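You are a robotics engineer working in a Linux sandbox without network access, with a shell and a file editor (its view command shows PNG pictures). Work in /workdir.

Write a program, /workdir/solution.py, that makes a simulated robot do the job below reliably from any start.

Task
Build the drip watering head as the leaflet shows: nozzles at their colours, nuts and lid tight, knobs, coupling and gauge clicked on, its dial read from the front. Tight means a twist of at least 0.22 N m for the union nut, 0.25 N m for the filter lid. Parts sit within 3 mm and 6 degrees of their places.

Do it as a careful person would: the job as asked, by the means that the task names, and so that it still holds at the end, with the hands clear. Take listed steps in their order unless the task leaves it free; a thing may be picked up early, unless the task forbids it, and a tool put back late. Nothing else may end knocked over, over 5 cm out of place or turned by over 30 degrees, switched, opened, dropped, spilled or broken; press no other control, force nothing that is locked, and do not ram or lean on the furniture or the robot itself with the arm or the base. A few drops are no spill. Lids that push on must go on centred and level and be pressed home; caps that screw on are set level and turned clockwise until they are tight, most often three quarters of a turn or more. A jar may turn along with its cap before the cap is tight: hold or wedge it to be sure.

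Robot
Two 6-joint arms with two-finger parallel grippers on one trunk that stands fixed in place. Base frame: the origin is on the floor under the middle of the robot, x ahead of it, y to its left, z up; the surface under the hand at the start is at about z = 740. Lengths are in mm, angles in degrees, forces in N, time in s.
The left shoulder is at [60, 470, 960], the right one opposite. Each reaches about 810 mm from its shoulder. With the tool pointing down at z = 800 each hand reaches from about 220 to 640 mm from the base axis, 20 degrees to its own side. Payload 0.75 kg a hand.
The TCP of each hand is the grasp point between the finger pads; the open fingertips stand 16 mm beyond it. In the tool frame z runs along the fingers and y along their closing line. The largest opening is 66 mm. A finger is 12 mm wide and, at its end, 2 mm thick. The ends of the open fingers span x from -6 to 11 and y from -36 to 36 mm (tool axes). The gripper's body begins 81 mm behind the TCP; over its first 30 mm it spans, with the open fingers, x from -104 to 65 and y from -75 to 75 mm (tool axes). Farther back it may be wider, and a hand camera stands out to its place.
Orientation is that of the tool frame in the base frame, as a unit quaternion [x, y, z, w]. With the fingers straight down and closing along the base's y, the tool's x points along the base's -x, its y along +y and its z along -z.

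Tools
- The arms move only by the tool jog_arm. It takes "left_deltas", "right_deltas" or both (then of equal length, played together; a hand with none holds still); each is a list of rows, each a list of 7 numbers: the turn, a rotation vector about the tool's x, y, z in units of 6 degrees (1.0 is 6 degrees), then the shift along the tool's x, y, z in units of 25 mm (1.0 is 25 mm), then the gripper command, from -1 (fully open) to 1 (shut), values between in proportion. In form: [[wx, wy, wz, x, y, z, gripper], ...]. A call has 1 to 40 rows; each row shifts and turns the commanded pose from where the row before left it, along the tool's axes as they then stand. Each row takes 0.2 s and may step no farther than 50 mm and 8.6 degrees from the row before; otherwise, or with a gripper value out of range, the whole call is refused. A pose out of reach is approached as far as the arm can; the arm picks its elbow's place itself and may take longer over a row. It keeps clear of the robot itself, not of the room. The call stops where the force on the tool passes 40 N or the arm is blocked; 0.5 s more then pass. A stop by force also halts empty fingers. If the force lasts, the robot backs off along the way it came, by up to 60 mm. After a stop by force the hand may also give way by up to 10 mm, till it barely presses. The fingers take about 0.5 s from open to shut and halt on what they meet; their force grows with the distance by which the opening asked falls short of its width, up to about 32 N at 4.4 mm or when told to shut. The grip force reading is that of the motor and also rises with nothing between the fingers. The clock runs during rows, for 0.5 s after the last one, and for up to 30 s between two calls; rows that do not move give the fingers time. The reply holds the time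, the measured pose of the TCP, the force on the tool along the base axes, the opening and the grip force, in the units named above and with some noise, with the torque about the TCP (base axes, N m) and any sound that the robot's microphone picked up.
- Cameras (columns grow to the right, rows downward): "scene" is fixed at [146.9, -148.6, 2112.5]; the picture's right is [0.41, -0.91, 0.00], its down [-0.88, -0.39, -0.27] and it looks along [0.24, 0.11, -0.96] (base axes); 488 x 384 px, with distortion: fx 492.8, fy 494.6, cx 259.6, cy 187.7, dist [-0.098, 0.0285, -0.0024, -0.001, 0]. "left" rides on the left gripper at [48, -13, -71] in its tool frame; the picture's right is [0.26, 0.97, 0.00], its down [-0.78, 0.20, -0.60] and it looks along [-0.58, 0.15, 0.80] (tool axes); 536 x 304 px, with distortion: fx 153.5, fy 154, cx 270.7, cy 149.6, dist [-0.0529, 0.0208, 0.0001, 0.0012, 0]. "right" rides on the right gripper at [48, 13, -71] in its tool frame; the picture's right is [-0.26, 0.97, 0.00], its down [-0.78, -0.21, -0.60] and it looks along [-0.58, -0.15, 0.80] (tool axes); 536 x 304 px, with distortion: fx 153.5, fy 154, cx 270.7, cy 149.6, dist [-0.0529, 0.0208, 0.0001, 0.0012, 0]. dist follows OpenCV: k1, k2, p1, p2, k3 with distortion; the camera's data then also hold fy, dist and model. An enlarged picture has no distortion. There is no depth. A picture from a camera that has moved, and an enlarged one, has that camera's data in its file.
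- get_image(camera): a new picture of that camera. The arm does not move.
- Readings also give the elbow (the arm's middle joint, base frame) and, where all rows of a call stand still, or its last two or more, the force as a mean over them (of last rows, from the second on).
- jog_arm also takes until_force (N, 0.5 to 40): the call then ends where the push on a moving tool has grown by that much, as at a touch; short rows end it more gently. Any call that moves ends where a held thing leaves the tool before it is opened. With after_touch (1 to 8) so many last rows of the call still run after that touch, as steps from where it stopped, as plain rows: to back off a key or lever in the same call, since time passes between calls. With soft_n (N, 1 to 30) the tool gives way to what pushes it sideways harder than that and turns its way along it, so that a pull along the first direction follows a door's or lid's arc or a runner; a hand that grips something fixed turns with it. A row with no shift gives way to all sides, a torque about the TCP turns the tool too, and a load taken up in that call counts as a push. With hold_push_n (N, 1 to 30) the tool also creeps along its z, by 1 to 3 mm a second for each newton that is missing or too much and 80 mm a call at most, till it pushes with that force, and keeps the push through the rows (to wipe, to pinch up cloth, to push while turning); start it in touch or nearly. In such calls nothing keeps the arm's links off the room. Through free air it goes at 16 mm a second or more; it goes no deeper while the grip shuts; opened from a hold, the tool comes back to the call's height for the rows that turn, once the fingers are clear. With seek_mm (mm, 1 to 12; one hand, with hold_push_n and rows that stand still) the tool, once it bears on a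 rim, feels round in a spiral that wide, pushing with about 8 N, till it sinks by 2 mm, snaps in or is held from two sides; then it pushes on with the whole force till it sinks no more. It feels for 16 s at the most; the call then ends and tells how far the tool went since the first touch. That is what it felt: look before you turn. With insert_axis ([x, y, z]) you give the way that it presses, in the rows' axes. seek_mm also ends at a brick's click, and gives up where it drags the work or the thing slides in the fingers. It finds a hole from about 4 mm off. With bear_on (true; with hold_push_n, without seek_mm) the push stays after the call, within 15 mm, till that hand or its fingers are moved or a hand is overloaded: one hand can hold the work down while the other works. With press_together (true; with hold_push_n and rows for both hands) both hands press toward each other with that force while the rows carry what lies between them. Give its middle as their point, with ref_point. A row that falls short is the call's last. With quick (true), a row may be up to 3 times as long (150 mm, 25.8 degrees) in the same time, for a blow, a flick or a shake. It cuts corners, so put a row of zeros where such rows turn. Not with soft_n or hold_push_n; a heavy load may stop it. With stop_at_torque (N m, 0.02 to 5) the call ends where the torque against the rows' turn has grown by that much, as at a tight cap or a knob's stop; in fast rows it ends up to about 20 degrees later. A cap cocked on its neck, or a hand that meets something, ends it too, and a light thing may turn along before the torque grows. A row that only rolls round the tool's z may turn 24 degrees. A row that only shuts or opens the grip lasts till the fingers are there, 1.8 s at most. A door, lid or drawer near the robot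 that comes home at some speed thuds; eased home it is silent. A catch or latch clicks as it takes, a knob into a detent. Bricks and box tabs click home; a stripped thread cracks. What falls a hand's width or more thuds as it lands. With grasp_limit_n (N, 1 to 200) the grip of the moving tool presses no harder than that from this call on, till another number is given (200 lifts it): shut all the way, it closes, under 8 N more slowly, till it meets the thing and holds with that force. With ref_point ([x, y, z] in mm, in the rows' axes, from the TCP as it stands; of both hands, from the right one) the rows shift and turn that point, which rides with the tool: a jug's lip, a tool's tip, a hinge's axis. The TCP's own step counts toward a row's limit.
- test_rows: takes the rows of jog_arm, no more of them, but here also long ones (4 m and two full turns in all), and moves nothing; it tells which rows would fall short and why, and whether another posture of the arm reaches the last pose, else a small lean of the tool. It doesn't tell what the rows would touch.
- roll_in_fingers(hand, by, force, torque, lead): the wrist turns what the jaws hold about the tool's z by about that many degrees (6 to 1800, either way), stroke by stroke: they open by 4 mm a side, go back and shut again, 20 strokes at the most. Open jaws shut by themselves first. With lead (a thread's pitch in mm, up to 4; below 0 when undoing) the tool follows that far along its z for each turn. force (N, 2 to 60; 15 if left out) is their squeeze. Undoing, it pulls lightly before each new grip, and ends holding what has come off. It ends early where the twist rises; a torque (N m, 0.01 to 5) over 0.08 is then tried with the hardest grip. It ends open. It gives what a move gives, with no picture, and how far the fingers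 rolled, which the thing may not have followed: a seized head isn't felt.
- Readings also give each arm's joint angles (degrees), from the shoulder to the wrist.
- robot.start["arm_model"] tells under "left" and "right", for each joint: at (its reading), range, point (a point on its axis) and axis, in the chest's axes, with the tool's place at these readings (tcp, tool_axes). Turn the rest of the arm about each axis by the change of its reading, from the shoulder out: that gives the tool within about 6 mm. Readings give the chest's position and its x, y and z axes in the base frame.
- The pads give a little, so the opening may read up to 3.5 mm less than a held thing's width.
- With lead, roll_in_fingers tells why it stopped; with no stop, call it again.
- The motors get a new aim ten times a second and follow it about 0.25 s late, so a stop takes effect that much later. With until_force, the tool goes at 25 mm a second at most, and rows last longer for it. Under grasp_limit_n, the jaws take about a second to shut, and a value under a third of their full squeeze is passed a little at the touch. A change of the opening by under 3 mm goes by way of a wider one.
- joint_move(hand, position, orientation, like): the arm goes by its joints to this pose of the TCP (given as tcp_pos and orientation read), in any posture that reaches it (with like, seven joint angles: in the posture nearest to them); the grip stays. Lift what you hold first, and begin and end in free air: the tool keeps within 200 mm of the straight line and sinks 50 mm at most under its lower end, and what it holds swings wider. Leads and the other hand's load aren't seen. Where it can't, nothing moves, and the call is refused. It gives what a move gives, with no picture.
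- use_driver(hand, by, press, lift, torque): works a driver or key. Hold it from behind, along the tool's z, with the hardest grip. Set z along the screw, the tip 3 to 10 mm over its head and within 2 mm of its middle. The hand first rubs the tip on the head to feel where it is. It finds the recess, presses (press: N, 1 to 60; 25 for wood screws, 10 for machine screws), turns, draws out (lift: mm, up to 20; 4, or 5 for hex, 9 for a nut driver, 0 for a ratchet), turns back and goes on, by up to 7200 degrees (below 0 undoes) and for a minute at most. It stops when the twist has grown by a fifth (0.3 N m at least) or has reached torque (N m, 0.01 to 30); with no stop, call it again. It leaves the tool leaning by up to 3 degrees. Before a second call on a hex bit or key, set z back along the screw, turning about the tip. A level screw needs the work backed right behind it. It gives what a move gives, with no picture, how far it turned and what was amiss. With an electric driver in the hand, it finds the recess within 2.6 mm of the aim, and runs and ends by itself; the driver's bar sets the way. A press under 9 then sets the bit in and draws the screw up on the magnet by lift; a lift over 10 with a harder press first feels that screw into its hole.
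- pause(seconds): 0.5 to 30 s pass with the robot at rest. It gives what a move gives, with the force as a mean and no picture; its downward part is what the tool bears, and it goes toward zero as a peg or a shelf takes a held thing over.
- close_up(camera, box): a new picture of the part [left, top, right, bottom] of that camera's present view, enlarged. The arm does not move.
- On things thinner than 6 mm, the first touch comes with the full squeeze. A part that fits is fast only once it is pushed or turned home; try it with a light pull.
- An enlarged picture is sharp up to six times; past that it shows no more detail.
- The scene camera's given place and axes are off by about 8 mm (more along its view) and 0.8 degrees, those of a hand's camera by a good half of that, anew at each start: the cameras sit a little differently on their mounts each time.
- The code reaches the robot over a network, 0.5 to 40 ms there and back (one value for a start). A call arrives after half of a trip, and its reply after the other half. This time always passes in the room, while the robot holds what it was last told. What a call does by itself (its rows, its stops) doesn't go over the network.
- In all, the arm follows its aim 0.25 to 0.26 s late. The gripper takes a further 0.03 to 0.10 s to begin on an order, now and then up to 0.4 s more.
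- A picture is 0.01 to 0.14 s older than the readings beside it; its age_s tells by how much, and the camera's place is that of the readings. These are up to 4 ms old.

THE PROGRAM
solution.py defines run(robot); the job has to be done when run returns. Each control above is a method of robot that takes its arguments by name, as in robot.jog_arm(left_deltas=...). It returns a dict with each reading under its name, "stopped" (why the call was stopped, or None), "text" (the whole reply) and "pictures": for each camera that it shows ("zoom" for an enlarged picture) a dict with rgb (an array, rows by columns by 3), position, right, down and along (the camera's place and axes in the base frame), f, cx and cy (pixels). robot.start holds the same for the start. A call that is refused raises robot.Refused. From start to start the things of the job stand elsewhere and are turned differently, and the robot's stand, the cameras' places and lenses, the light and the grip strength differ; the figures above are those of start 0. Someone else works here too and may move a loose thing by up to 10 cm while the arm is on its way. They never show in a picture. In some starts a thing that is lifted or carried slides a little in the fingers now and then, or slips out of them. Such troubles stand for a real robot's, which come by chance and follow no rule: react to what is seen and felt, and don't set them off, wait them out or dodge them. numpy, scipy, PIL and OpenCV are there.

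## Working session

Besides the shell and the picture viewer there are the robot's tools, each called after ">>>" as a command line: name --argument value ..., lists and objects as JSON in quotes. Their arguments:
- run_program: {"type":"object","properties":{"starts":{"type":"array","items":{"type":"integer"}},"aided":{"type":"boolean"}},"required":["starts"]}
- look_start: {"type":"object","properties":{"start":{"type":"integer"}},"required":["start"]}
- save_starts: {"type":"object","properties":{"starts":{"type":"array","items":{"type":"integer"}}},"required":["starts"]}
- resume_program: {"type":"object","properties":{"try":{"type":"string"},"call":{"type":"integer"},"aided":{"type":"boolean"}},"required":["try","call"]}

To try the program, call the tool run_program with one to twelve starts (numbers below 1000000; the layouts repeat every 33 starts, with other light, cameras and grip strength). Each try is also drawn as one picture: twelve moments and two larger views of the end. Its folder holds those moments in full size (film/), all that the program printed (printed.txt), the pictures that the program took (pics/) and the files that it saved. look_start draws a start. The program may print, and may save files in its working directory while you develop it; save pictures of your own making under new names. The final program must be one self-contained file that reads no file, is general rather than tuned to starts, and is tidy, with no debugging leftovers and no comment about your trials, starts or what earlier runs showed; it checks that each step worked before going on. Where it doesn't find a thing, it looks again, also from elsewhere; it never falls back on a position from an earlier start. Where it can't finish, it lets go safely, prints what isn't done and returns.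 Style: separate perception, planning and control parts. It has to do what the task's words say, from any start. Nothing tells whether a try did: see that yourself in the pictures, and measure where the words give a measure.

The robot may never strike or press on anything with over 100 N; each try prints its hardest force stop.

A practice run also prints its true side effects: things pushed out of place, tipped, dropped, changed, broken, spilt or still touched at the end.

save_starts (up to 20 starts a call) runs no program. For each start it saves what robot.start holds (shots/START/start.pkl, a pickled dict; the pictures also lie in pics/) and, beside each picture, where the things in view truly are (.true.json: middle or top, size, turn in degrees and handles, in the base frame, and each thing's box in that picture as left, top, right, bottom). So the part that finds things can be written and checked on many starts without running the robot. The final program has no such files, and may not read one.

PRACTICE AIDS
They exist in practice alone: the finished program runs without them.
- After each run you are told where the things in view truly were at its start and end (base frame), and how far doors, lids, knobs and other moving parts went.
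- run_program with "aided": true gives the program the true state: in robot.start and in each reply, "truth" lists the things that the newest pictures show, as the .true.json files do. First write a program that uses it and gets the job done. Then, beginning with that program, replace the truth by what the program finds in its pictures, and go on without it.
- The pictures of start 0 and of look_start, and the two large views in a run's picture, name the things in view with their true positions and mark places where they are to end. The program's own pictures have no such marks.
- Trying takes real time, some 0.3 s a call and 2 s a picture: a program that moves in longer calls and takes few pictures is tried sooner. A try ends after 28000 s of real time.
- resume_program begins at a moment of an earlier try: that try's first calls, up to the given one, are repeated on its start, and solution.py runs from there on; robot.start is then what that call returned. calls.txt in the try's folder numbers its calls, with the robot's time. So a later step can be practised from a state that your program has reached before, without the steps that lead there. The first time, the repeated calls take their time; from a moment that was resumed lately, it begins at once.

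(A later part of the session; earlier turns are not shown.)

```bash
cd /workdir; for s in 11 44 77; do echo "#### $s"; grep -A200 "pick union" runs/020_start$s/log.txt | tail -n +13 | cut -c1-170 | sed 's/part-rim//; s/  */ /g'; done
```

```text
#### 11
plate near 0.85 386 [-0.03 0.29 -0.43] [-0.44 0.24 0.07]
settle [-0.08 -0.46 -1.73 -0.32 -0.15 0.21]
cmd --1.0 [ 0.85 -0.48 1.11] tilt 0.0 F [ 0.8 -1.1 5.7] gap 35.1 23 []
cmd -20.0 [ 1. -0.43 -19.38] tilt 0.1 F [ 1. -2.2 4.3] gap 35.1 22 []
cmd -38.0 [ 1.17 -0.66 -37.03] tilt 0.1 F [ 1.4 -1.4 5.1] gap 35.1 23 []
cmd -40.0 [ 0.25 -1.62 -39.88] tilt 0.2 F [ 2.8 -3. 4.4] gap 35.1 23 []
cmd -41.5 [ 0.52 -1.97 -41.2 ] tilt 0.3 F [ 0.9 -2.2 6.3] gap 35.1 23 []
cmd -43.0 [ 0.52 -1.97 -41.2 ] tilt 0.3 F [-1.1 -0.4 9.6] gap 35.1 23 []
cmd -44.5 [ 0.6 -1.96 -41.28] tilt 0.3 F [ 1.1 -2.4 11.5] gap 35.1 23 []
turn q -115.8 c-q 0.19 Tz 0.04 [ 0.19 -2. -41.48] [-0.6 -0.1 12.9] gap 35.1 23 [] ([341.0, 181.0, 802.0], -15.0, 0)
turn q -95.8 c-q 0.19 Tz 0.13 [ -0.22 -1.95 -41.7 ] [ 1. -1.5 13.5] gap 35.1 23 [] ([341.0, 181.0, 802.0], -35.0, 0)
turn q -75.9 c-q 0.32 Tz 0.17 [ -0.37 -1.77 -42.02] [ 0.9 -3.2 13.5] gap 35.1 23 [] ([341.0, 181.0, 802.0], -55.0, 0)
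turn q -56.1 c-q 0.47 Tz 0.13 [ -0.7 -1.45 -42.26] [ 0. -2.1 12.3] gap 35.1 23 [] ([341.0, 181.0, 802.0], -75.0, 0)
turn q -36.0 c-q 0.38 Tz 0.12 [ -0.86 -1.08 -42.67] [ 1.5 -3.3 13.9] gap 35.1 22 [] ([341.0, 181.0, 802.0], -95.0, 0)
turn q -16.1 c-q 0.50 Tz 0.12 [ -1.02 -0.82 -42.72] [ 0. -2. 9.6] gap 35.1 24 [] ([341.0, 181.0, 802.0], -115.0, 0)
turn q 4.0 c-q 0.40 Tz 0.11 [ -0.9 -0.52 -42.86] [ 0.9 -2. 11.4] gap 35.1 23 [] ([341.0, 181.0, 802.0], -135.0, 0)
turn q 24.0 c-q 0.36 Tz 0.13 [ -0.84 -0.38 -43.09] [-2.2 0.9 7.7] gap 35.1 23 [] ([341.0, 181.0, 802.0], -155.0, 0)
turn q 44.2 c-q 0.18 Tz 0.02 [ -0.74 -0.15 -42.93] [-3.8 3.6 7.6] gap 35.1 23 [] ([341.0, 181.0, 801.0], -175.0, 0)
turn q 64.2 c-q 0.21 Tz 0.03 [ -0.44 -0.12 -43.09] [-3.8 2.6 5.1] gap 35.1 23 [] ([341.0, 181.0, 801.0], 165.0, 0)
turn q 84.1 c-q 0.32 Tz 0.14 [ 0.01 -0.2 -43.4 ] [ 0.5 -1.4 9.7] gap 35.1 23 [] ([341.0, 182.0, 801.0], 146.0, 0)
turn q 104.4 c-q 0.02 Tz 0.03 [ 0.26 -0.16 -43.53] [-0.1 -0.9 4.9] gap 35.1 23 [] ([341.0, 182.0, 801.0], 125.0, 0)
turn q 124.2 c-q 0.22 Tz 0.02 [ 0.55 -0.39 -43.61] [ 0. -1.5 4.4] gap 35.1 23 [] ([341.0, 182.0, 801.0], 106.0, 0)
turn q 144.2 c-q 0.20 Tz 0.00 [ 0.81 -0.7 -43.72] [-0.8 0.5 3. ] gap 35.1 23 [] ([341.0, 182.0, 801.0], 86.0, 0)
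settle [ 0.04 -0.1 -2.03 0.75 0.19 -0.16]
regrip q -134.9 c-q 0.17 Tz -0.07 [ 0.17 -0.16 -39.24] [-3.7 4. -0.7] gap 34.8 23 [] ([340.0, 181.0, 801.0], 85.0, 0)
turn q -114.9 c-q 0.18 Tz -0.03 [ 0.45 -0.26 -39.43] [-0.2 -0.1 0.1] gap 34.8 23 [] ([340.0, 181.0, 801.0], 65.0, 0)
turn q -95.4 c-q 0.68 Tz 0.16 [ 0.6 -0.44 -39.17] [-4.2 4.9 0.2] gap 34.8 23 [] ([340.0, 181.0, 801.0], 46.0, 0)
turn q -75.5 c-q 0.78 Tz 0.18 [ 0.66 -0.61 -39.25] [-0.6 1.6 -0.5] gap 34.8 24 [] ([340.0, 181.0, 800.0], 26.0, 0)
turn q -55.5 c-q 0.79 Tz 0.13 [ 0.72 -0.96 -39.26] [ 1.2 -1.5 -0.7] gap 34.8 23 [] ([340.0, 181.0, 800.0], 6.0, 0)
turn q -35.6 c-q 0.87 Tz 0.14 [ 0.44 -1.26 -39.48] [ 1.1 -1.7 -0.6] gap 34.8 23 [] ([340.0, 181.0, 800.0], -15.0, 0)
turn q -15.5 c-q 0.79 Tz 0.10 [ 0.23 -1.49 -39.54] [-0.9 1.3 0.3] gap 34.8 23 [] ([340.0, 181.0, 800.0], -35.0, 0)
turn q 4.6 c-q 0.70 Tz 0.09 [ -0.08 -1.6 -39.63] [-0.4 1.2 0.3] gap 34.8 23 [] ([340.0, 181.0, 800.0], -55.0, 0)
turn q 24.4 c-q 0.91 Tz 0.04 [ -0.43 -1.59 -39.73] [-0.8 0.6 0. ] gap 34.8 23 [] ([340.0, 181.0, 800.0], -75.0, 0)
turn q 44.5 c-q 0.79 Tz 0.11 [ -0.71 -1.52 -39.74] [-1. 1.1 -0.4] gap 34.5 24 [] ([340.0, 181.0, 800.0], -96.0, 0)
turn q 64.3 c-q 1.02 Tz 0.11 [ -0.82 -1.34 -39.82] [-0.9 0.2 -0.4] gap 34.5 23 [] ([340.0, 181.0, 800.0], -116.0, 0)
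turn q 70.6 c-q 0.70 Tz 0.10 [ -1.07 -1.13 -39.89] [-4. 3.5 -0.9] gap 34.5 23 [] ([340.0, 181.0, 800.0], -123.0, 0)
turn q 76.9 c-q 0.38 Tz 0.02 [ -1.01 -1.16 -39.87] [-1.9 2.3 -0.5] gap 34.5 23 [] ([340.0, 181.0, 799.0], -129.0, 0)
turn q 82.3 c-q 1.00 Tz 0.11 [ -0.96 -1. -39.88] [-1.4 1.2 1.3] gap 34.5 23 [] ([340.0, 181.0, 799.0], -135.0, 0)
turn q 88.9 c-q 0.39 Tz 0.01 [ -1.03 -0.93 -39.96] [ 0.6 -0.7 0.1] gap 34.2 23 [] ([340.0, 181.0, 799.0], -141.0, 0)
turn q 94.5 c-q 0.77 Tz 0.05 [ -0.99 -0.88 -39.98] [ 0. -1.1 -0.3] gap 34.2 23 [] ([340.0, 181.0, 799.0], -147.0, 0)
turn q 100.4 c-q 0.87 Tz 0.10 [ -0.94 -0.88 -39.97] [-1.4 0.3 0.2] gap 34.2 23 [] ([340.0, 181.0, 799.0], -153.0, 0)
turn q 106.6 c-q 0.68 Tz 0.07 [ -0.9 -0.82 -39.96] [-2.1 2.8 0.4] gap 34.2 22 [] ([340.0, 181.0, 799.0], -160.0, 0)
turn q 112.9 c-q 0.38 Tz -0.05 [ -0.84 -0.83 -39.94] [-2.3 1.8 -0.3] gap 34.2 23 [] ([340.0, 181.0, 799.0], -166.0, 0)
turn q 118.4 c-q 0.89 Tz 0.15 [ -0.78 -0.75 -39.94] [-1.5 0.2 -0.9] gap 34.2 23 [] ([340.0, 181.0, 799.0], -171.0, 0)
turn q 124.6 c-q 0.68 Tz 0.13 [ -0.75 -0.64 -40.04] [-0.3 0.8 -0.2] gap 34.2 23 [] ([340.0, 181.0, 799.0], -178.0, 0)
turn q 130.8 c-q 0.45 Tz -0.03 [ -0.78 -0.63 -40.04] [ 1.1 -1.3 0.1] gap 34.2 23 [] ([340.0, 181.0, 799.0], 176.0, 0)
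turn q 137.2 c-q 0.10 Tz 0.00 [ -0.61 -0.55 -39.95] [-0.8 0.4 0.1] gap 34.2 23 [] ([341.0, 181.0, 799.0], 170.0, 0)
turn q 143.1 c-q 0.19 Tz 0.00 [ -0.53 -0.58 -40.03] [-0.8 0.6 0.4] gap 34.2 23 [] ([341.0, 181.0, 799.0], 164.0, 0)
settle [ 0.5 -0.18 -2.69 -0.59 -0.45 -0.03]
regrip q -136.2 c-q 0.01 Tz 0.04 [ -0.11 0.31 -38.7 ] [-2. 2. -0.6] gap 34.8 23 [] ([340.0, 181.0, 799.0], 164.0, 0)
turn q -116.7 c-q 0.48 Tz 0.07 [ 0.1 0.14 -38.6 ] [-3.7 4.4 -1.5] gap 34.5 23 [] ([340.0, 181.0, 799.0], 145.0, 0)
turn q -97.0 c-q 0.79 Tz 0.08 [ 0.41 -0.04 -38.51] [-0.8 0.7 -0.1] gap 34.5 23 [] ([340.0, 181.0, 799.0], 126.0, 0)
turn q -76.6 c-q 0.40 Tz 0.01 [ 0.58 -0.48 -38.51] [ 2.6 -3.1 0.7] gap 34.5 23 [] ([340.0, 181.0, 799.0], 106.0, 0)
turn q -56.9 c-q 0.68 Tz -0.01 [ 0.43 -0.96 -38.62] [ 2. -1.1 0.1] gap 34.5 23 [] ([340.0, 181.0, 799.0], 87.0, 0)
turn q -36.9 c-q 0.70 Tz 0.02 [ 0.03 -1.13 -38.64] [ 2.3 -3.3 -0.2] gap 34.2 23 [] ([340.0, 181.0, 799.0], 68.0, 0)
turn q -16.8 c-q 0.60 Tz 0.01 [ -0.21 -1.35 -38.71] [ 4.6 -4.9 0. ] gap 34.2 22 [] ([340.0, 181.0, 798.0], 48.0, 0)
turn q 3.4 c-q 0.37 Tz 0.01 [ -0.52 -1.33 -38.58] [ 1.1 -1.4 -0.6] gap 34.2 23 [] ([340.0, 181.0, 798.0], 28.0, 0)
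turn q 22.9 c-q 0.89 Tz 0.06 [ -0.67 -1.42 -38.65] [ 2.5 -3.1 -0.5] gap 34.2 23 [] ([340.0, 181.0, 798.0], 9.0, 0)
turn q 43.2 c-q 0.58 Tz 0.00 [ -0.9 -1.45 -38.65] [ 1.2 -2. 0.1] gap 33.9 23 [] ([340.0, 181.0, 798.0], -11.0, 0)
turn q 63.2 c-q 0.60 Tz -0.01 [ -1.03 -1.51 -38.7 ] [0.7 0.2 0.7] gap 33.9 23 [] ([340.0, 181.0, 798.0], -31.0, 0)
turn q 83.1 c-q 0.69 Tz 0.00 [ -1.18 -1.39 -38.68] [ 1. -1. -0.5] gap 33.9 23 [] ([340.0, 181.0, 798.0], -51.0, 0)
turn q 103.1 c-q 0.67 Tz 0.05 [ -1.28 -1.22 -38.68] [ 0.7 -0.5 -0.3] gap 33.9 23 [] ([340.0, 181.0, 798.0], -70.0, 0)
turn q 123.4 c-q 0.36 Tz 0.04 [ -1.26 -0.99 -38.74] [-1.2 1.5 -1.6] gap 33.9 23 [] ([340.0, 181.0, 798.0], -91.0, 0)
turn q 143.4 c-q 0.39 Tz 0.05 [ -1.08 -0.76 -38.99] [-2.2 2.5 -0.1] gap 33.9 23 [] ([340.0, 181.0, 797.0], -110.0, 0)
settle [-0.31 0.26 -3.05 -0.28 0.17 -0.21]
regrip q -136.9 c-q 0.18 Tz -0.08 [ 0.1 -0.06 -38.24] [ 6.3 -6.5 -0.4] gap 34.8 23 [] ([340.0, 181.0, 797.0], -110.0, 0)
more q -113.6 c-q 0.86 Tz 0.17 [ 0.32 -0.2 -38.22] [-1.3 0.4 -3.7] gap 34.8 23 [] ([340.0, 181.0, 797.0], -133.0, 0)
more q -88.9 c-q 0.15 Tz -0.04 [ 1. 0.1 -38.24] [-0.6 2.8 -0.1] gap 34.5 23 [] ([340.0, 181.0, 797.0], -154.0, 0)
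more q -65.6 c-q 0.88 Tz 0.15 [ 0.49 -0.43 -38. ] [ 2.2 -4.3 -0.6] gap 33.9 23 [] ([340.0, 181.0, 797.0], -170.0, 0)
more q -41.6 c-q 0.89 Tz 0.07 [ -1.66 -0.94 -37.98] [ 0.7 -2.5 -0.1] gap 33.9 23 [] ([340.0, 181.0, 797.0], 166.0, 0)
ease q -41.6 c-q -0.03 Tz -0.04 [ -1.61 -1.02 -37.92] [ 3.9 -5.8 0.4] gap 33.9 23 [] ([340.0, 181.0, 797.0], 165.0, 0)
open []
after 0.83 384 [-0.82 0.44 -0.08] [-0.08 -0.22 -0.03]
PLACED union nut 0.89 [-77.28 -59.39 51.55] tilt 0.3
#### 44
plate near 0.86 402 [ 0.16 -0.01 -0.55] [-0.31 0.14 0.11]
settle [-0.16 -0.06 -2.24 -0.07 0.38 0.15]
cmd --1.0 [-0.86 1.74 -0.46] tilt 0.5 F [-1.7 2.3 2.3] gap 35.3 22 []
cmd -20.0 [ 0.36 0.66 -19.64] tilt 0.2 F [ 0.8 -1.5 4.3] gap 35.3 22 []
cmd -38.0 [ 0.48 0.18 -36.46] tilt 0.2 F [ 2.2 -1.6 4.8] gap 35.3 22 []
cmd -40.0 [ 0.71 0.08 -37.95] tilt 0.1 F [ 0.9 -1.1 8.7] gap 35.3 22 []
settle [-0.24 0.11 -0.09 0.2 -0.12 0.26]
deeper q -135.0 c-q -0.30 Tz -0.08 [ -0.23 -0.56 -37.73] [0.1 0.1 0. ] gap 35.0 22 [] ([341.0, 182.0, 803.0], 5.0, 0)
turn q -115.9 c-q 0.60 Tz 0.14 [ -0.2 -0.48 -37.86] [ 3.2 -3.3 0. ] gap 35.0 22 [] ([341.0, 182.0, 802.0], -14.0, 0)
turn q -95.5 c-q 0.21 Tz 0.13 [ -0.23 -0.44 -37.97] [ 3. -1.7 0. ] gap 35.0 22 [] ([341.0, 182.0, 802.0], -35.0, 0)
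turn q -76.1 c-q 0.80 Tz 0.17 [ -0.18 -0.39 -38.01] [ 3.1 -3.9 -0.5] gap 35.0 22 [] ([341.0, 182.0, 802.0], -54.0, 0)
turn q -55.5 c-q 0.18 Tz -0.04 [ -0.38 -0.5 -37.86] [ 3.2 -2.8 0. ] gap 35.0 22 [] ([341.0, 182.0, 802.0], -75.0, 0)
turn q -35.8 c-q 0.49 Tz 0.04 [ -0.33 -0.63 -37.97] [ 0.2 0.6 -0.3] gap 35.0 22 [] ([341.0, 182.0, 802.0], -95.0, 0)
turn q -15.4 c-q 0.10 Tz -0.06 [ -0.5 -0.72 -38.06] [ 5.7 -4.6 -0.4] gap 35.0 22 [] ([341.0, 182.0, 802.0], -115.0, 0)
turn q 4.6 c-q 0.12 Tz -0.05 [ -0.51 -0.72 -38.15] [ 4. -4. -0.2] gap 35.0 22 [] ([341.0, 182.0, 802.0], -135.0, 0)
turn q 24.0 c-q 0.69 Tz 0.14 [ -0.61 -0.73 -38.24] [ 3.1 -2.9 0.9] gap 35.0 22 [] ([341.0, 182.0, 802.0], -154.0, 0)
turn q 44.0 c-q 0.72 Tz 0.12 [ -0.66 -0.72 -38.29] [ 6.2 -6.3 -0.6] gap 35.0 22 [] ([341.0, 182.0, 801.0], -174.0, 0)
turn q 64.4 c-q 0.31 Tz 0.15 [ -0.64 -0.8 -38.27] [ 6.7 -5.8 -0.5] gap 35.0 22 [] ([341.0, 182.0, 801.0], 166.0, 0)
turn q 84.2 c-q 0.49 Tz 0.14 [ -0.64 -0.78 -38.33] [ 4. -2.9 -0.3] gap 35.0 22 [] ([341.0, 182.0, 801.0], 146.0, 0)
turn q 104.8 c-q -0.09 Tz -0.04 [ -0.56 -0.88 -38.34] [ 1.5 -1.7 0. ] gap 35.0 22 [] ([341.0, 182.0, 801.0], 125.0, 0)
turn q 124.1 c-q 0.60 Tz 0.12 [ -0.36 -0.85 -38.38] [ 3.7 -3.9 0. ] gap 35.0 22 [] ([341.0, 182.0, 801.0], 106.0, 0)
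turn q 144.6 c-q 0.09 Tz 0.06 [ -0.37 -0.82 -38.46] [ 2.1 -2. 0.9] gap 35.0 22 [] ([341.0, 182.0, 801.0], 86.0, 0)
settle [ 0.11 -0.11 -0.2 0.06 0.13 -0.28]
regrip q -135.3 c-q 0.31 Tz 0.10 [ -0.17 -0.09 -37.91] [-1. 2.3 -0.1] gap 34.7 22 [] ([341.0, 182.0, 801.0], 86.0, 0)
turn q -115.9 c-q 0.88 Tz 0.12 [ 0.04 -0.02 -38.03] [ 0.6 1. -0.2] gap 34.7 22 [] ([341.0, 182.0, 801.0], 66.0, 0)
turn q -95.3 c-q 0.30 Tz 0.08 [ 0.28 -0.04 -38.15] [ 3. -1.5 -0.7] gap 34.7 22 [] ([341.0, 182.0, 801.0], 46.0, 0)
turn q -75.4 c-q 0.36 Tz 0.11 [ 0.48 -0.06 -38.22] [ 3. -2.5 2.6] gap 34.7 22 [] ([341.0, 182.0, 800.0], 26.0, 0)
turn q -55.9 c-q 0.88 Tz 0.15 [ 0.38 -0.14 -38.26] [-0.7 1.7 -0.5] gap 34.7 22 [] ([341.0, 182.0, 800.0], 6.0, 0)
turn q -35.8 c-q 0.77 Tz 0.13 [ 0.29 -0.43 -38.33] [-2.6 3.2 -0.1] gap 34.7 22 [] ([341.0, 182.0, 800.0], -14.0, 0)
turn q -15.8 c-q 0.77 Tz 0.12 [ 0.06 -0.88 -38.41] [0.9 0.3 0. ] gap 34.4 22 [] ([341.0, 182.0, 800.0], -34.0, 0)
turn q 4.0 c-q 0.97 Tz 0.13 [ -0.14 -1.06 -38.49] [-0.2 -0.7 -0.1] gap 34.4 22 [] ([341.0, 182.0, 800.0], -54.0, 0)
turn q 24.1 c-q 0.90 Tz 0.16 [ -0.3 -1.13 -38.59] [-0.8 1. -0.7] gap 34.4 22 [] ([341.0, 182.0, 800.0], -75.0, 0)
turn q 44.0 c-q 0.98 Tz 0.10 [ -0.24 -1.29 -38.65] [-1.6 1.6 0.1] gap 34.4 22 [] ([341.0, 182.0, 800.0], -95.0, 0)
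turn q 64.2 c-q 0.79 Tz 0.03 [ -0.37 -1.28 -38.72] [ 4.4 -5.3 0.8] gap 34.4 22 [] ([341.0, 182.0, 800.0], -115.0, 0)
turn q 84.4 c-q 0.60 Tz 0.10 [ -0.39 -1.15 -38.82] [ 4.9 -4.8 0.2] gap 34.4 21 [] ([341.0, 182.0, 799.0], -136.0, 0)
turn q 104.2 c-q 0.76 Tz 0.10 [ -0.43 -1.14 -38.88] [ 2. -2.6 -0.3] gap 34.4 21 [] ([341.0, 182.0, 799.0], -156.0, 0)
turn q 124.2 c-q 0.79 Tz 0.13 [ -0.6 -1.23 -38.86] [ 1.5 -1.5 -0.3] gap 34.1 21 [] ([341.0, 182.0, 799.0], -176.0, 0)
turn q 144.3 c-q 0.70 Tz 0.13 [ -0.6 -1.03 -39.01] [ 1.4 -1.6 0.5] gap 34.1 21 [] ([341.0, 182.0, 799.0], 164.0, 0)
settle [ 0.06 0.42 0.31 -0.22 0. 0.04]
regrip q -134.7 c-q 0.03 Tz -0.08 [ -0.33 -0.44 -38.27] [ 0.8 -0.6 0.4] gap 34.4 22 [] ([341.0, 182.0, 799.0], 164.0, 0)
turn q -115.6 c-q 0.90 Tz 0.11 [ -0.3 -0.45 -38.29] [ 3.8 -3.7 -0.8] gap 34.1 21 [] ([340.0, 182.0, 799.0], 145.0, 0)
turn q -95.6 c-q 0.92 Tz 0.13 [ -0.28 -0.4 -38.39] [ 3.9 -3.9 0. ] gap 34.1 22 [] ([340.0, 182.0, 799.0], 126.0, 0)
turn q -75.8 c-q 1.09 Tz 0.13 [ -0.25 -0.34 -38.54] [ 1.5 -0.5 -0.2] gap 34.1 22 [] ([340.0, 182.0, 799.0], 106.0, 0)
turn q -69.6 c-q 0.91 Tz 0.12 [ -0.25 -0.39 -38.55] [ 3.6 -3.6 0.8] gap 34.1 21 [] ([340.0, 182.0, 799.0], 100.0, 0)
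turn q -63.5 c-q 0.80 Tz 0.14 [ -0.3 -0.38 -38.64] [ 2.6 -3.6 -0.6] gap 34.1 21 [] ([340.0, 182.0, 799.0], 94.0, 0)
turn q -57.7 c-q 1.03 Tz 0.16 [ -0.19 -0.32 -38.65] [ 4. -4. -0.2] gap 34.1 22 [] ([340.0, 182.0, 799.0], 88.0, 0)
turn q -51.5 c-q 0.80 Tz 0.19 [ -0.23 -0.44 -38.64] [ 3.3 -3.5 -0.1] gap 34.1 22 [] ([340.0, 182.0, 799.0], 82.0, 0)
turn q -45.6 c-q 0.88 Tz 0.13 [ -0.25 -0.39 -38.66] [ 4.5 -3.6 0.3] gap 34.1 21 [] ([340.0, 182.0, 799.0], 76.0, 0)
turn q -39.4 c-q 0.71 Tz 0.14 [ -0.36 -0.45 -38.67] [ 2.4 -2.8 0. ] gap 34.1 21 [] ([340.0, 182.0, 799.0], 70.0, 0)
turn q -33.6 c-q 0.93 Tz 0.11 [ -0.33 -0.45 -38.74] [ 3.5 -3. -1. ] gap 34.1 21 [] ([340.0, 182.0, 798.0], 64.0, 0)
turn q -27.0 c-q 0.34 Tz -0.07 [ -0.4 -0.43 -38.76] [ 0.9 -1.8 -0.1] gap 34.1 21 [] ([340.0, 182.0, 798.0], 58.0, 0)
turn q -21.5 c-q 0.83 Tz 0.13 [ -0.33 -0.46 -38.79] [ 3.3 -3.7 0.7] gap 34.1 21 [] ([340.0, 182.0, 798.0], 52.0, 0)
turn q -15.6 c-q 0.92 Tz 0.21 [ -0.44 -0.51 -38.79] [ 3.6 -3.9 -0.8] gap 34.1 21 [] ([340.0, 182.0, 798.0], 46.0, 0)
turn q -9.1 c-q 0.40 Tz 0.00 [ -0.39 -0.52 -38.8 ] [ 2. -1.5 -0.7] gap 34.1 21 [] ([340.0, 182.0, 798.0], 40.0, 0)
turn q -3.0 c-q 0.33 Tz 0.01 [ -0.46 -0.52 -38.89] [ 0.4 -1.1 -0.1] gap 34.1 22 [] ([340.0, 182.0, 798.0], 34.0, 0)
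turn q 2.5 c-q 0.81 Tz 0.15 [ -0.47 -0.58 -38.87] [ 2.9 -2.8 0. ] gap 34.1 21 [] ([340.0, 182.0, 798.0], 29.0, 0)
turn q 9.2 c-q 0.12 Tz -0.03 [ -0.48 -0.53 -38.93] [ 1.3 -1. 0. ] gap 34.1 22 [] ([340.0, 182.0, 798.0], 22.0, 0)
turn q 14.8 c-q 0.50 Tz 0.06 [ -0.48 -0.54 -38.92] [ 0.7 -2. 0.7] gap 34.1 21 [] ([340.0, 182.0, 798.0], 17.0, 0)
turn q 20.4 c-q 0.89 Tz 0.16 [ -0.53 -0.58 -38.95] [ 3.2 -3.1 0. ] gap 34.1 22 [] ([340.0, 182.0, 798.0], 11.0, 0)
turn q 26.5 c-q 0.81 Tz 0.13 [ -0.44 -0.57 -38.87] [ 3.1 -3.5 0.3] gap 34.1 21 [] ([340.0, 182.0, 798.0], 5.0, 0)
turn q 32.3 c-q 1.03 Tz 0.16 [ -0.39 -0.56 -38.86] [ 2.6 -3.2 -0.2] gap 34.1 22 [] ([340.0, 182.0, 798.0], -1.0, 0)
turn q 38.4 c-q 0.92 Tz 0.13 [ -0.39 -0.61 -38.84] [ 4.3 -3.9 -0.1] gap 34.1 21 [] ([340.0, 182.0, 798.0], -7.0, 0)
turn q 44.3 c-q 1.01 Tz 0.14 [ -0.38 -0.74 -38.82] [ 3.5 -3.9 -0.2] gap 34.1 21 [] ([340.0, 182.0, 798.0], -13.0, 0)
more q 68.2 c-q 1.12 Tz 0.16 [ -0.35 -0.82 -38.89] [ 4.8 -4.4 -0.1] gap 34.1 21 [] ([340.0, 182.0, 798.0], -37.0, 0)
more q 92.7 c-q 0.60 Tz 0.15 [ -0.39 -0.94 -38.94] [ 3.1 -3.7 -0.1] gap 34.1 21 [] ([340.0, 182.0, 798.0], -61.0, 0)
more q 116.4 c-q 0.91 Tz 0.16 [ -0.37 -0.86 -39. ] [ 3.3 -4.2 -0.6] gap 34.1 21 [] ([340.0, 182.0, 798.0], -85.0, 0)
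more q 140.5 c-q 0.80 Tz 0.14 [ -0.4 -0.93 -39.14] [ 4.3 -3.3 -0.9] gap 34.1 21 [] ([340.0, 182.0, 797.0], -109.0, 0)
ease q 140.5 c-q -0.03 Tz 0.07 [ -0.39 -0.91 -39.15] [ 1.8 -2.1 -0.3] gap 34.1 22 [] ([340.0, 182.0, 797.0], -109.0, 0)
open []
after 0.86 429 [ 0.5 -0.77 0.56] [-0.03 0.61 -0.14]
PLACED union nut 0.78 [-78.51 -57.37 51.93] tilt 0.9
#### 77
plate near 0.85 392 [ 0.29 -0.09 -0.15] [-0.39 0.09 0.07]
settle [ 0.13 0.4 1.48 0.3 -0.35 0.02]
cmd --1.0 [ 0.25 -0.92 0.82] tilt 0.1 F [-1.9 2.5 3. ] gap 35.0 33 []
cmd -20.0 [ 0.58 -2.05 -19.11] tilt 0.3 F [ 1.2 -0.9 4.3] gap 35.0 33 []
cmd -38.0 [ 1.39 -1.7 -37.18] tilt 0.3 F [ 0.9 -2.5 4.9] gap 35.0 33 []
cmd -40.0 [ 0.63 -1.73 -39.57] tilt 0.1 F [-0.4 -0.7 5. ] gap 35.0 33 []
cmd -41.5 [ 0.05 -1.65 -41.96] tilt 0.1 F [ 2.3 -2.2 7.1] gap 35.0 34 []
cmd -43.0 [ 0.03 -1.66 -41.88] tilt 0.0 F [ 3.2 -3.5 -4.5] gap 35.0 33 []
cmd -44.5 [ 0.14 -1.6 -42. ] tilt 0.1 F [-0.6 -1.8 11.8] gap 35.0 33 []
settle [ 0.07 -0.24 -0.93 -0.47 -0.16 -0.16]
deeper q -136.8 c-q -0.12 Tz -0.03 [ -0.18 -0.81 -41.18] [-1.2 1.2 -0.2] gap 34.6 33 [] ([341.0, 182.0, 803.0], 5.0, 0)
press 5 [ -0.16 -0.77 -41.24] tilt 0.2 F [ 0.4 -0.6 3.9] gap 34.6 33 []
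turn q -117.3 c-q 0.36 Tz 0.15 [ -0.26 -0.75 -41.33] [ 3.7 -5.2 6.1] gap 34.6 32 [] ([341.0, 182.0, 802.0], -14.0, 0)
turn q -97.6 c-q 0.68 Tz 0.14 [ -0.45 -0.63 -41.46] [ 3.3 -2.9 5.3] gap 34.6 33 [] ([341.0, 182.0, 802.0], -34.0, 0)
turn q -76.8 c-q -0.11 Tz -0.04 [ -0.45 -0.57 -41.56] [ 2.7 -4.3 4. ] gap 34.6 33 [] ([341.0, 182.0, 802.0], -55.0, 0)
turn q -57.1 c-q 0.21 Tz -0.01 [ -0.51 -0.36 -41.72] [-0.1 -0.4 5.7] gap 34.6 33 [] ([341.0, 182.0, 802.0], -75.0, 0)
turn q -37.0 c-q 0.09 Tz -0.02 [ -0.5 -0.36 -41.97] [-1.3 1.1 2.9] gap 34.6 33 [] ([341.0, 182.0, 802.0], -95.0, 0)
turn q -16.8 c-q -0.11 Tz -0.02 [ -0.5 -0.32 -42.06] [-1.6 0.3 4.5] gap 34.6 33 [] ([341.0, 182.0, 802.0], -115.0, 0)
turn q 2.5 c-q 0.58 Tz 0.12 [ -0.28 -0.35 -42.14] [ 1.9 -3.4 6. ] gap 34.6 33 [] ([341.0, 182.0, 802.0], -134.0, 0)
turn q 22.9 c-q 0.20 Tz 0.11 [ -0.47 -0.36 -42.33] [-0.5 -1.5 1. ] gap 34.6 33 [] ([341.0, 182.0, 802.0], -154.0, 0)
turn q 42.7 c-q 0.38 Tz 0.16 [ -0.5 -0.38 -42.38] [ 3. -2.9 3. ] gap 34.6 33 [] ([341.0, 182.0, 801.0], -174.0, 0)
turn q 62.9 c-q 0.16 Tz 0.01 [ -0.4 -0.32 -42.46] [-0.5 0.4 0.4] gap 34.6 33 [] ([341.0, 182.0, 801.0], 166.0, 0)
turn q 82.6 c-q 0.47 Tz 0.13 [ -0.22 -0.23 -42.47] [ 2.9 -3.1 2.8] gap 34.6 32 [] ([341.0, 182.0, 801.0], 146.0, 0)
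turn q 103.0 c-q 0.05 Tz 0.02 [ -0.2 -0.32 -42.52] [ 0.5 -2.2 1. ] gap 34.6 33 [] ([341.0, 182.0, 801.0], 125.0, 0)
turn q 122.3 c-q 0.78 Tz 0.14 [ 0.01 -0.4 -42.61] [ 2.5 -3.1 3.7] gap 34.6 33 [] ([341.0, 182.0, 801.0], 106.0, 0)
turn q 142.7 c-q 0.39 Tz 0.09 [ 0.02 -0.52 -42.68] [ 2. -2.6 1.2] gap 34.6 33 [] ([341.0, 182.0, 801.0], 86.0, 0)
settle [ 0.21 -0.35 1.89 0.19 0.11 -0.42]
regrip q -137.4 c-q 0.10 Tz 0.06 [ -0.25 0.41 -43.98] [ 4. -4.7 2. ] gap 34.3 33 [] ([341.0, 182.0, 801.0], 86.0, 0)
turn q -118.2 c-q 0.95 Tz 0.17 [ 0.01 0.51 -44.02] [ 2.3 -1.4 1.1] gap 34.3 32 [] ([341.0, 182.0, 801.0], 67.0, 0)
turn q -98.1 c-q 0.83 Tz 0.17 [ 0.24 0.41 -44.12] [ 2.1 -2.5 -0.4] gap 34.3 33 [] ([341.0, 182.0, 801.0], 47.0, 0)
turn q -78.1 c-q 0.84 Tz 0.18 [ 0.49 0.26 -44.23] [ 1.8 -0.7 -0.3] gap 34.3 33 [] ([341.0, 182.0, 800.0], 27.0, 0)
turn q -57.8 c-q 0.54 Tz 0.18 [ 0.67 0. -44.5 ] [ 4.6 -4.8 -0.6] gap 33.9 33 [] ([341.0, 182.0, 800.0], 6.0, 0)
turn q -38.1 c-q 0.81 Tz 0.19 [ 0.66 -0.28 -44.48] [ 2.7 -2.7 -0.7] gap 33.9 33 [] ([341.0, 182.0, 800.0], -13.0, 0)
turn q -17.7 c-q 0.45 Tz 0.20 [ 0.6 -0.66 -44.58] [ 3.6 -4.8 0. ] gap 34.3 33 [] ([341.0, 182.0, 800.0], -34.0, 0)
turn q 2.4 c-q 0.33 Tz 0.03 [ 0.01 -0.99 -44.59] [ 0.1 -0.8 -0.2] gap 33.9 32 [] ([341.0, 182.0, 800.0], -55.0, 0)
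turn q 22.2 c-q 0.51 Tz 0.19 [ -0.28 -1.03 -44.78] [ 2.8 -2.9 -0.2] gap 33.9 33 [] ([341.0, 182.0, 800.0], -75.0, 0)
turn q 42.2 c-q 0.55 Tz 0.13 [ -0.57 -1.18 -44.86] [ 3.6 -3.6 1.2] gap 33.9 33 [] ([341.0, 182.0, 800.0], -95.0, 0)
turn q 61.8 c-q 0.90 Tz 0.14 [ -0.47 -1.05 -44.94] [ 2. -2.7 -0.5] gap 33.9 33 [] ([341.0, 182.0, 800.0], -115.0, 0)
turn q 81.9 c-q 0.82 Tz 0.17 [ -0.61 -1.01 -45.02] [ 1.7 -2.1 -0.5] gap 33.9 34 [] ([341.0, 182.0, 799.0], -135.0, 0)
turn q 101.8 c-q 0.93 Tz 0.12 [ -0.65 -0.82 -45.12] [-0.2 0.3 -1.2] gap 33.9 34 [] ([341.0, 182.0, 799.0], -155.0, 0)
turn q 121.7 c-q 1.02 Tz 0.14 [ -0.69 -0.7 -45.2 ] [-1.4 1. -0.7] gap 33.9 33 [] ([341.0, 182.0, 799.0], -175.0, 0)
turn q 127.8 c-q 0.95 Tz 0.11 [ -0.95 -0.83 -45.34] [-2.7 2.3 -0.2] gap 33.9 33 [] ([341.0, 182.0, 799.0], 179.0, 0)
turn q 133.9 c-q 0.83 Tz 0.12 [ -0.93 -0.78 -45.33] [-1.7 2.1 0. ] gap 33.9 33 [] ([341.0, 182.0, 799.0], 172.0, 0)
turn q 140.0 c-q 0.73 Tz -0.01 [ -0.94 -0.76 -45.42] [ 1.9 -4.8 -0.3] gap 33.9 33 [] ([341.0, 182.0, 799.0], 166.0, 0)
settle [ 0.43 -0.03 3.28 0.23 0.1 -0.12]
regrip q -139.1 c-q -0.19 Tz -0.02 [ -0.21 -0.19 -45.27] [-1.1 0.4 1.9] gap 34.3 33 [] ([341.0, 182.0, 799.0], 166.0, 0)
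turn q -119.8 c-q 0.54 Tz 0.06 [ -0.19 -0.08 -45.36] [-4.1 4.4 -0.5] gap 34.3 33 [] ([341.0, 182.0, 799.0], 147.0, 0)
turn q -99.9 c-q 0.62 Tz 0.05 [ -0.24 -0.13 -45.55] [-2.1 2.5 1.2] gap 33.9 33 [] ([341.0, 182.0, 799.0], 127.0, 0)
turn q -79.7 c-q 0.46 Tz 0.07 [ -0.12 -0.1 -45.67] [-0.1 1.4 0.3] gap 33.9 33 [] ([341.0, 182.0, 799.0], 107.0, 0)
turn q -59.5 c-q 0.24 Tz 0.02 [ -0.1 -0.15 -45.76] [-0.4 1. 0. ] gap 33.9 33 [] ([341.0, 182.0, 799.0], 87.0, 0)
turn q -39.7 c-q 0.45 Tz 0.05 [ 0.03 -0.12 -45.76] [-0.8 0.8 -0.5] gap 33.9 33 [] ([341.0, 182.0, 799.0], 68.0, 0)
turn q -19.7 c-q 0.42 Tz 0.02 [ -0.07 -0.27 -45.88] [-0.3 -0.4 -1.3] gap 33.9 33 [] ([341.0, 182.0, 798.0], 48.0, 0)
turn q 0.2 c-q 0.53 Tz -0.04 [ -0.19 -0.34 -45.98] [0.4 0.2 0.4] gap 33.9 33 [] ([341.0, 182.0, 798.0], 28.0, 0)
turn q 20.2 c-q 0.52 Tz 0.02 [ -0.27 -0.5 -46.06] [-1.2 0.8 -0.2] gap 33.9 33 [] ([341.0, 182.0, 798.0], 8.0, 0)
turn q 40.4 c-q 0.31 Tz -0.01 [ -0.32 -0.6 -46.19] [-1.3 1.4 -0.2] gap 33.9 33 [] ([341.0, 182.0, 798.0], -12.0, 0)
turn q 60.3 c-q 0.44 Tz 0.08 [ -0.4 -0.61 -46.28] [-2.3 1.5 0.3] gap 33.9 33 [] ([341.0, 182.0, 798.0], -31.0, 0)
turn q 80.4 c-q 0.33 Tz -0.01 [ -0.48 -0.76 -46.27] [-0.1 -1.1 -0.3] gap 33.9 32 [] ([341.0, 182.0, 798.0], -52.0, 0)
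turn q 100.2 c-q 0.49 Tz -0.01 [ -0.57 -0.83 -46.34] [-2.7 2.1 0.1] gap 33.9 33 [] ([341.0, 182.0, 798.0], -71.0, 0)
turn q 120.1 c-q 0.62 Tz 0.03 [ -0.62 -0.75 -46.42] [-1.2 1.2 0.5] gap 33.9 33 [] ([341.0, 182.0, 798.0], -91.0, 0)
turn q 140.2 c-q 0.55 Tz -0.01 [ -0.48 -0.67 -46.49] [-4.3 4.9 -0.3] gap 33.9 33 [] ([341.0, 182.0, 797.0], -111.0, 0)
settle [-0.56 -0.42 -0.98 -0.21 0.19 -0.08]
regrip q -139.4 c-q 0.08 Tz -0.05 [ -0.25 -0.01 -40.92] [-3. 2.8 0.2] gap 34.6 33 [] ([341.0, 182.0, 797.0], -110.0, 0)
more q -115.8 c-q 0.49 Tz -0.01 [ -0.17 -0.01 -41.04] [ 2.1 -2.8 0.2] gap 34.6 33 [] ([341.0, 182.0, 797.0], -134.0, 0)
more q -91.7 c-q 0.39 Tz -0.01 [ -0.03 -0.15 -41.2 ] [ 1.5 -1.5 -0.4] gap 34.6 33 [] ([341.0, 182.0, 797.0], -158.0, 0)
more q -67.8 c-q 0.49 Tz 0.06 [ 0.05 -0.21 -41.41] [ 0.8 -2.5 -0.5] gap 34.6 33 [] ([341.0, 182.0, 797.0], 178.0, 0)
more q -44.1 c-q 0.79 Tz 0.09 [ 0.08 -0.34 -41.41] [ 0.4 -0.2 0. ] gap 34.6 33 [] ([341.0, 182.0, 797.0], 155.0, 0)
ease q -44.1 c-q 0.00 Tz -0.03 [ 0.07 -0.33 -41.5 ] [ 3.8 -4.2 0.3] gap 34.6 33 [] ([341.0, 182.0, 797.0], 155.0, 0)
open []
after 0.84 385 [-0.17 0.15 -0.24] [-0.08 -0.13 -0.16]
PLACED union nut 0.84 [-77.5 -59.69 51.05] tilt 0.2
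```

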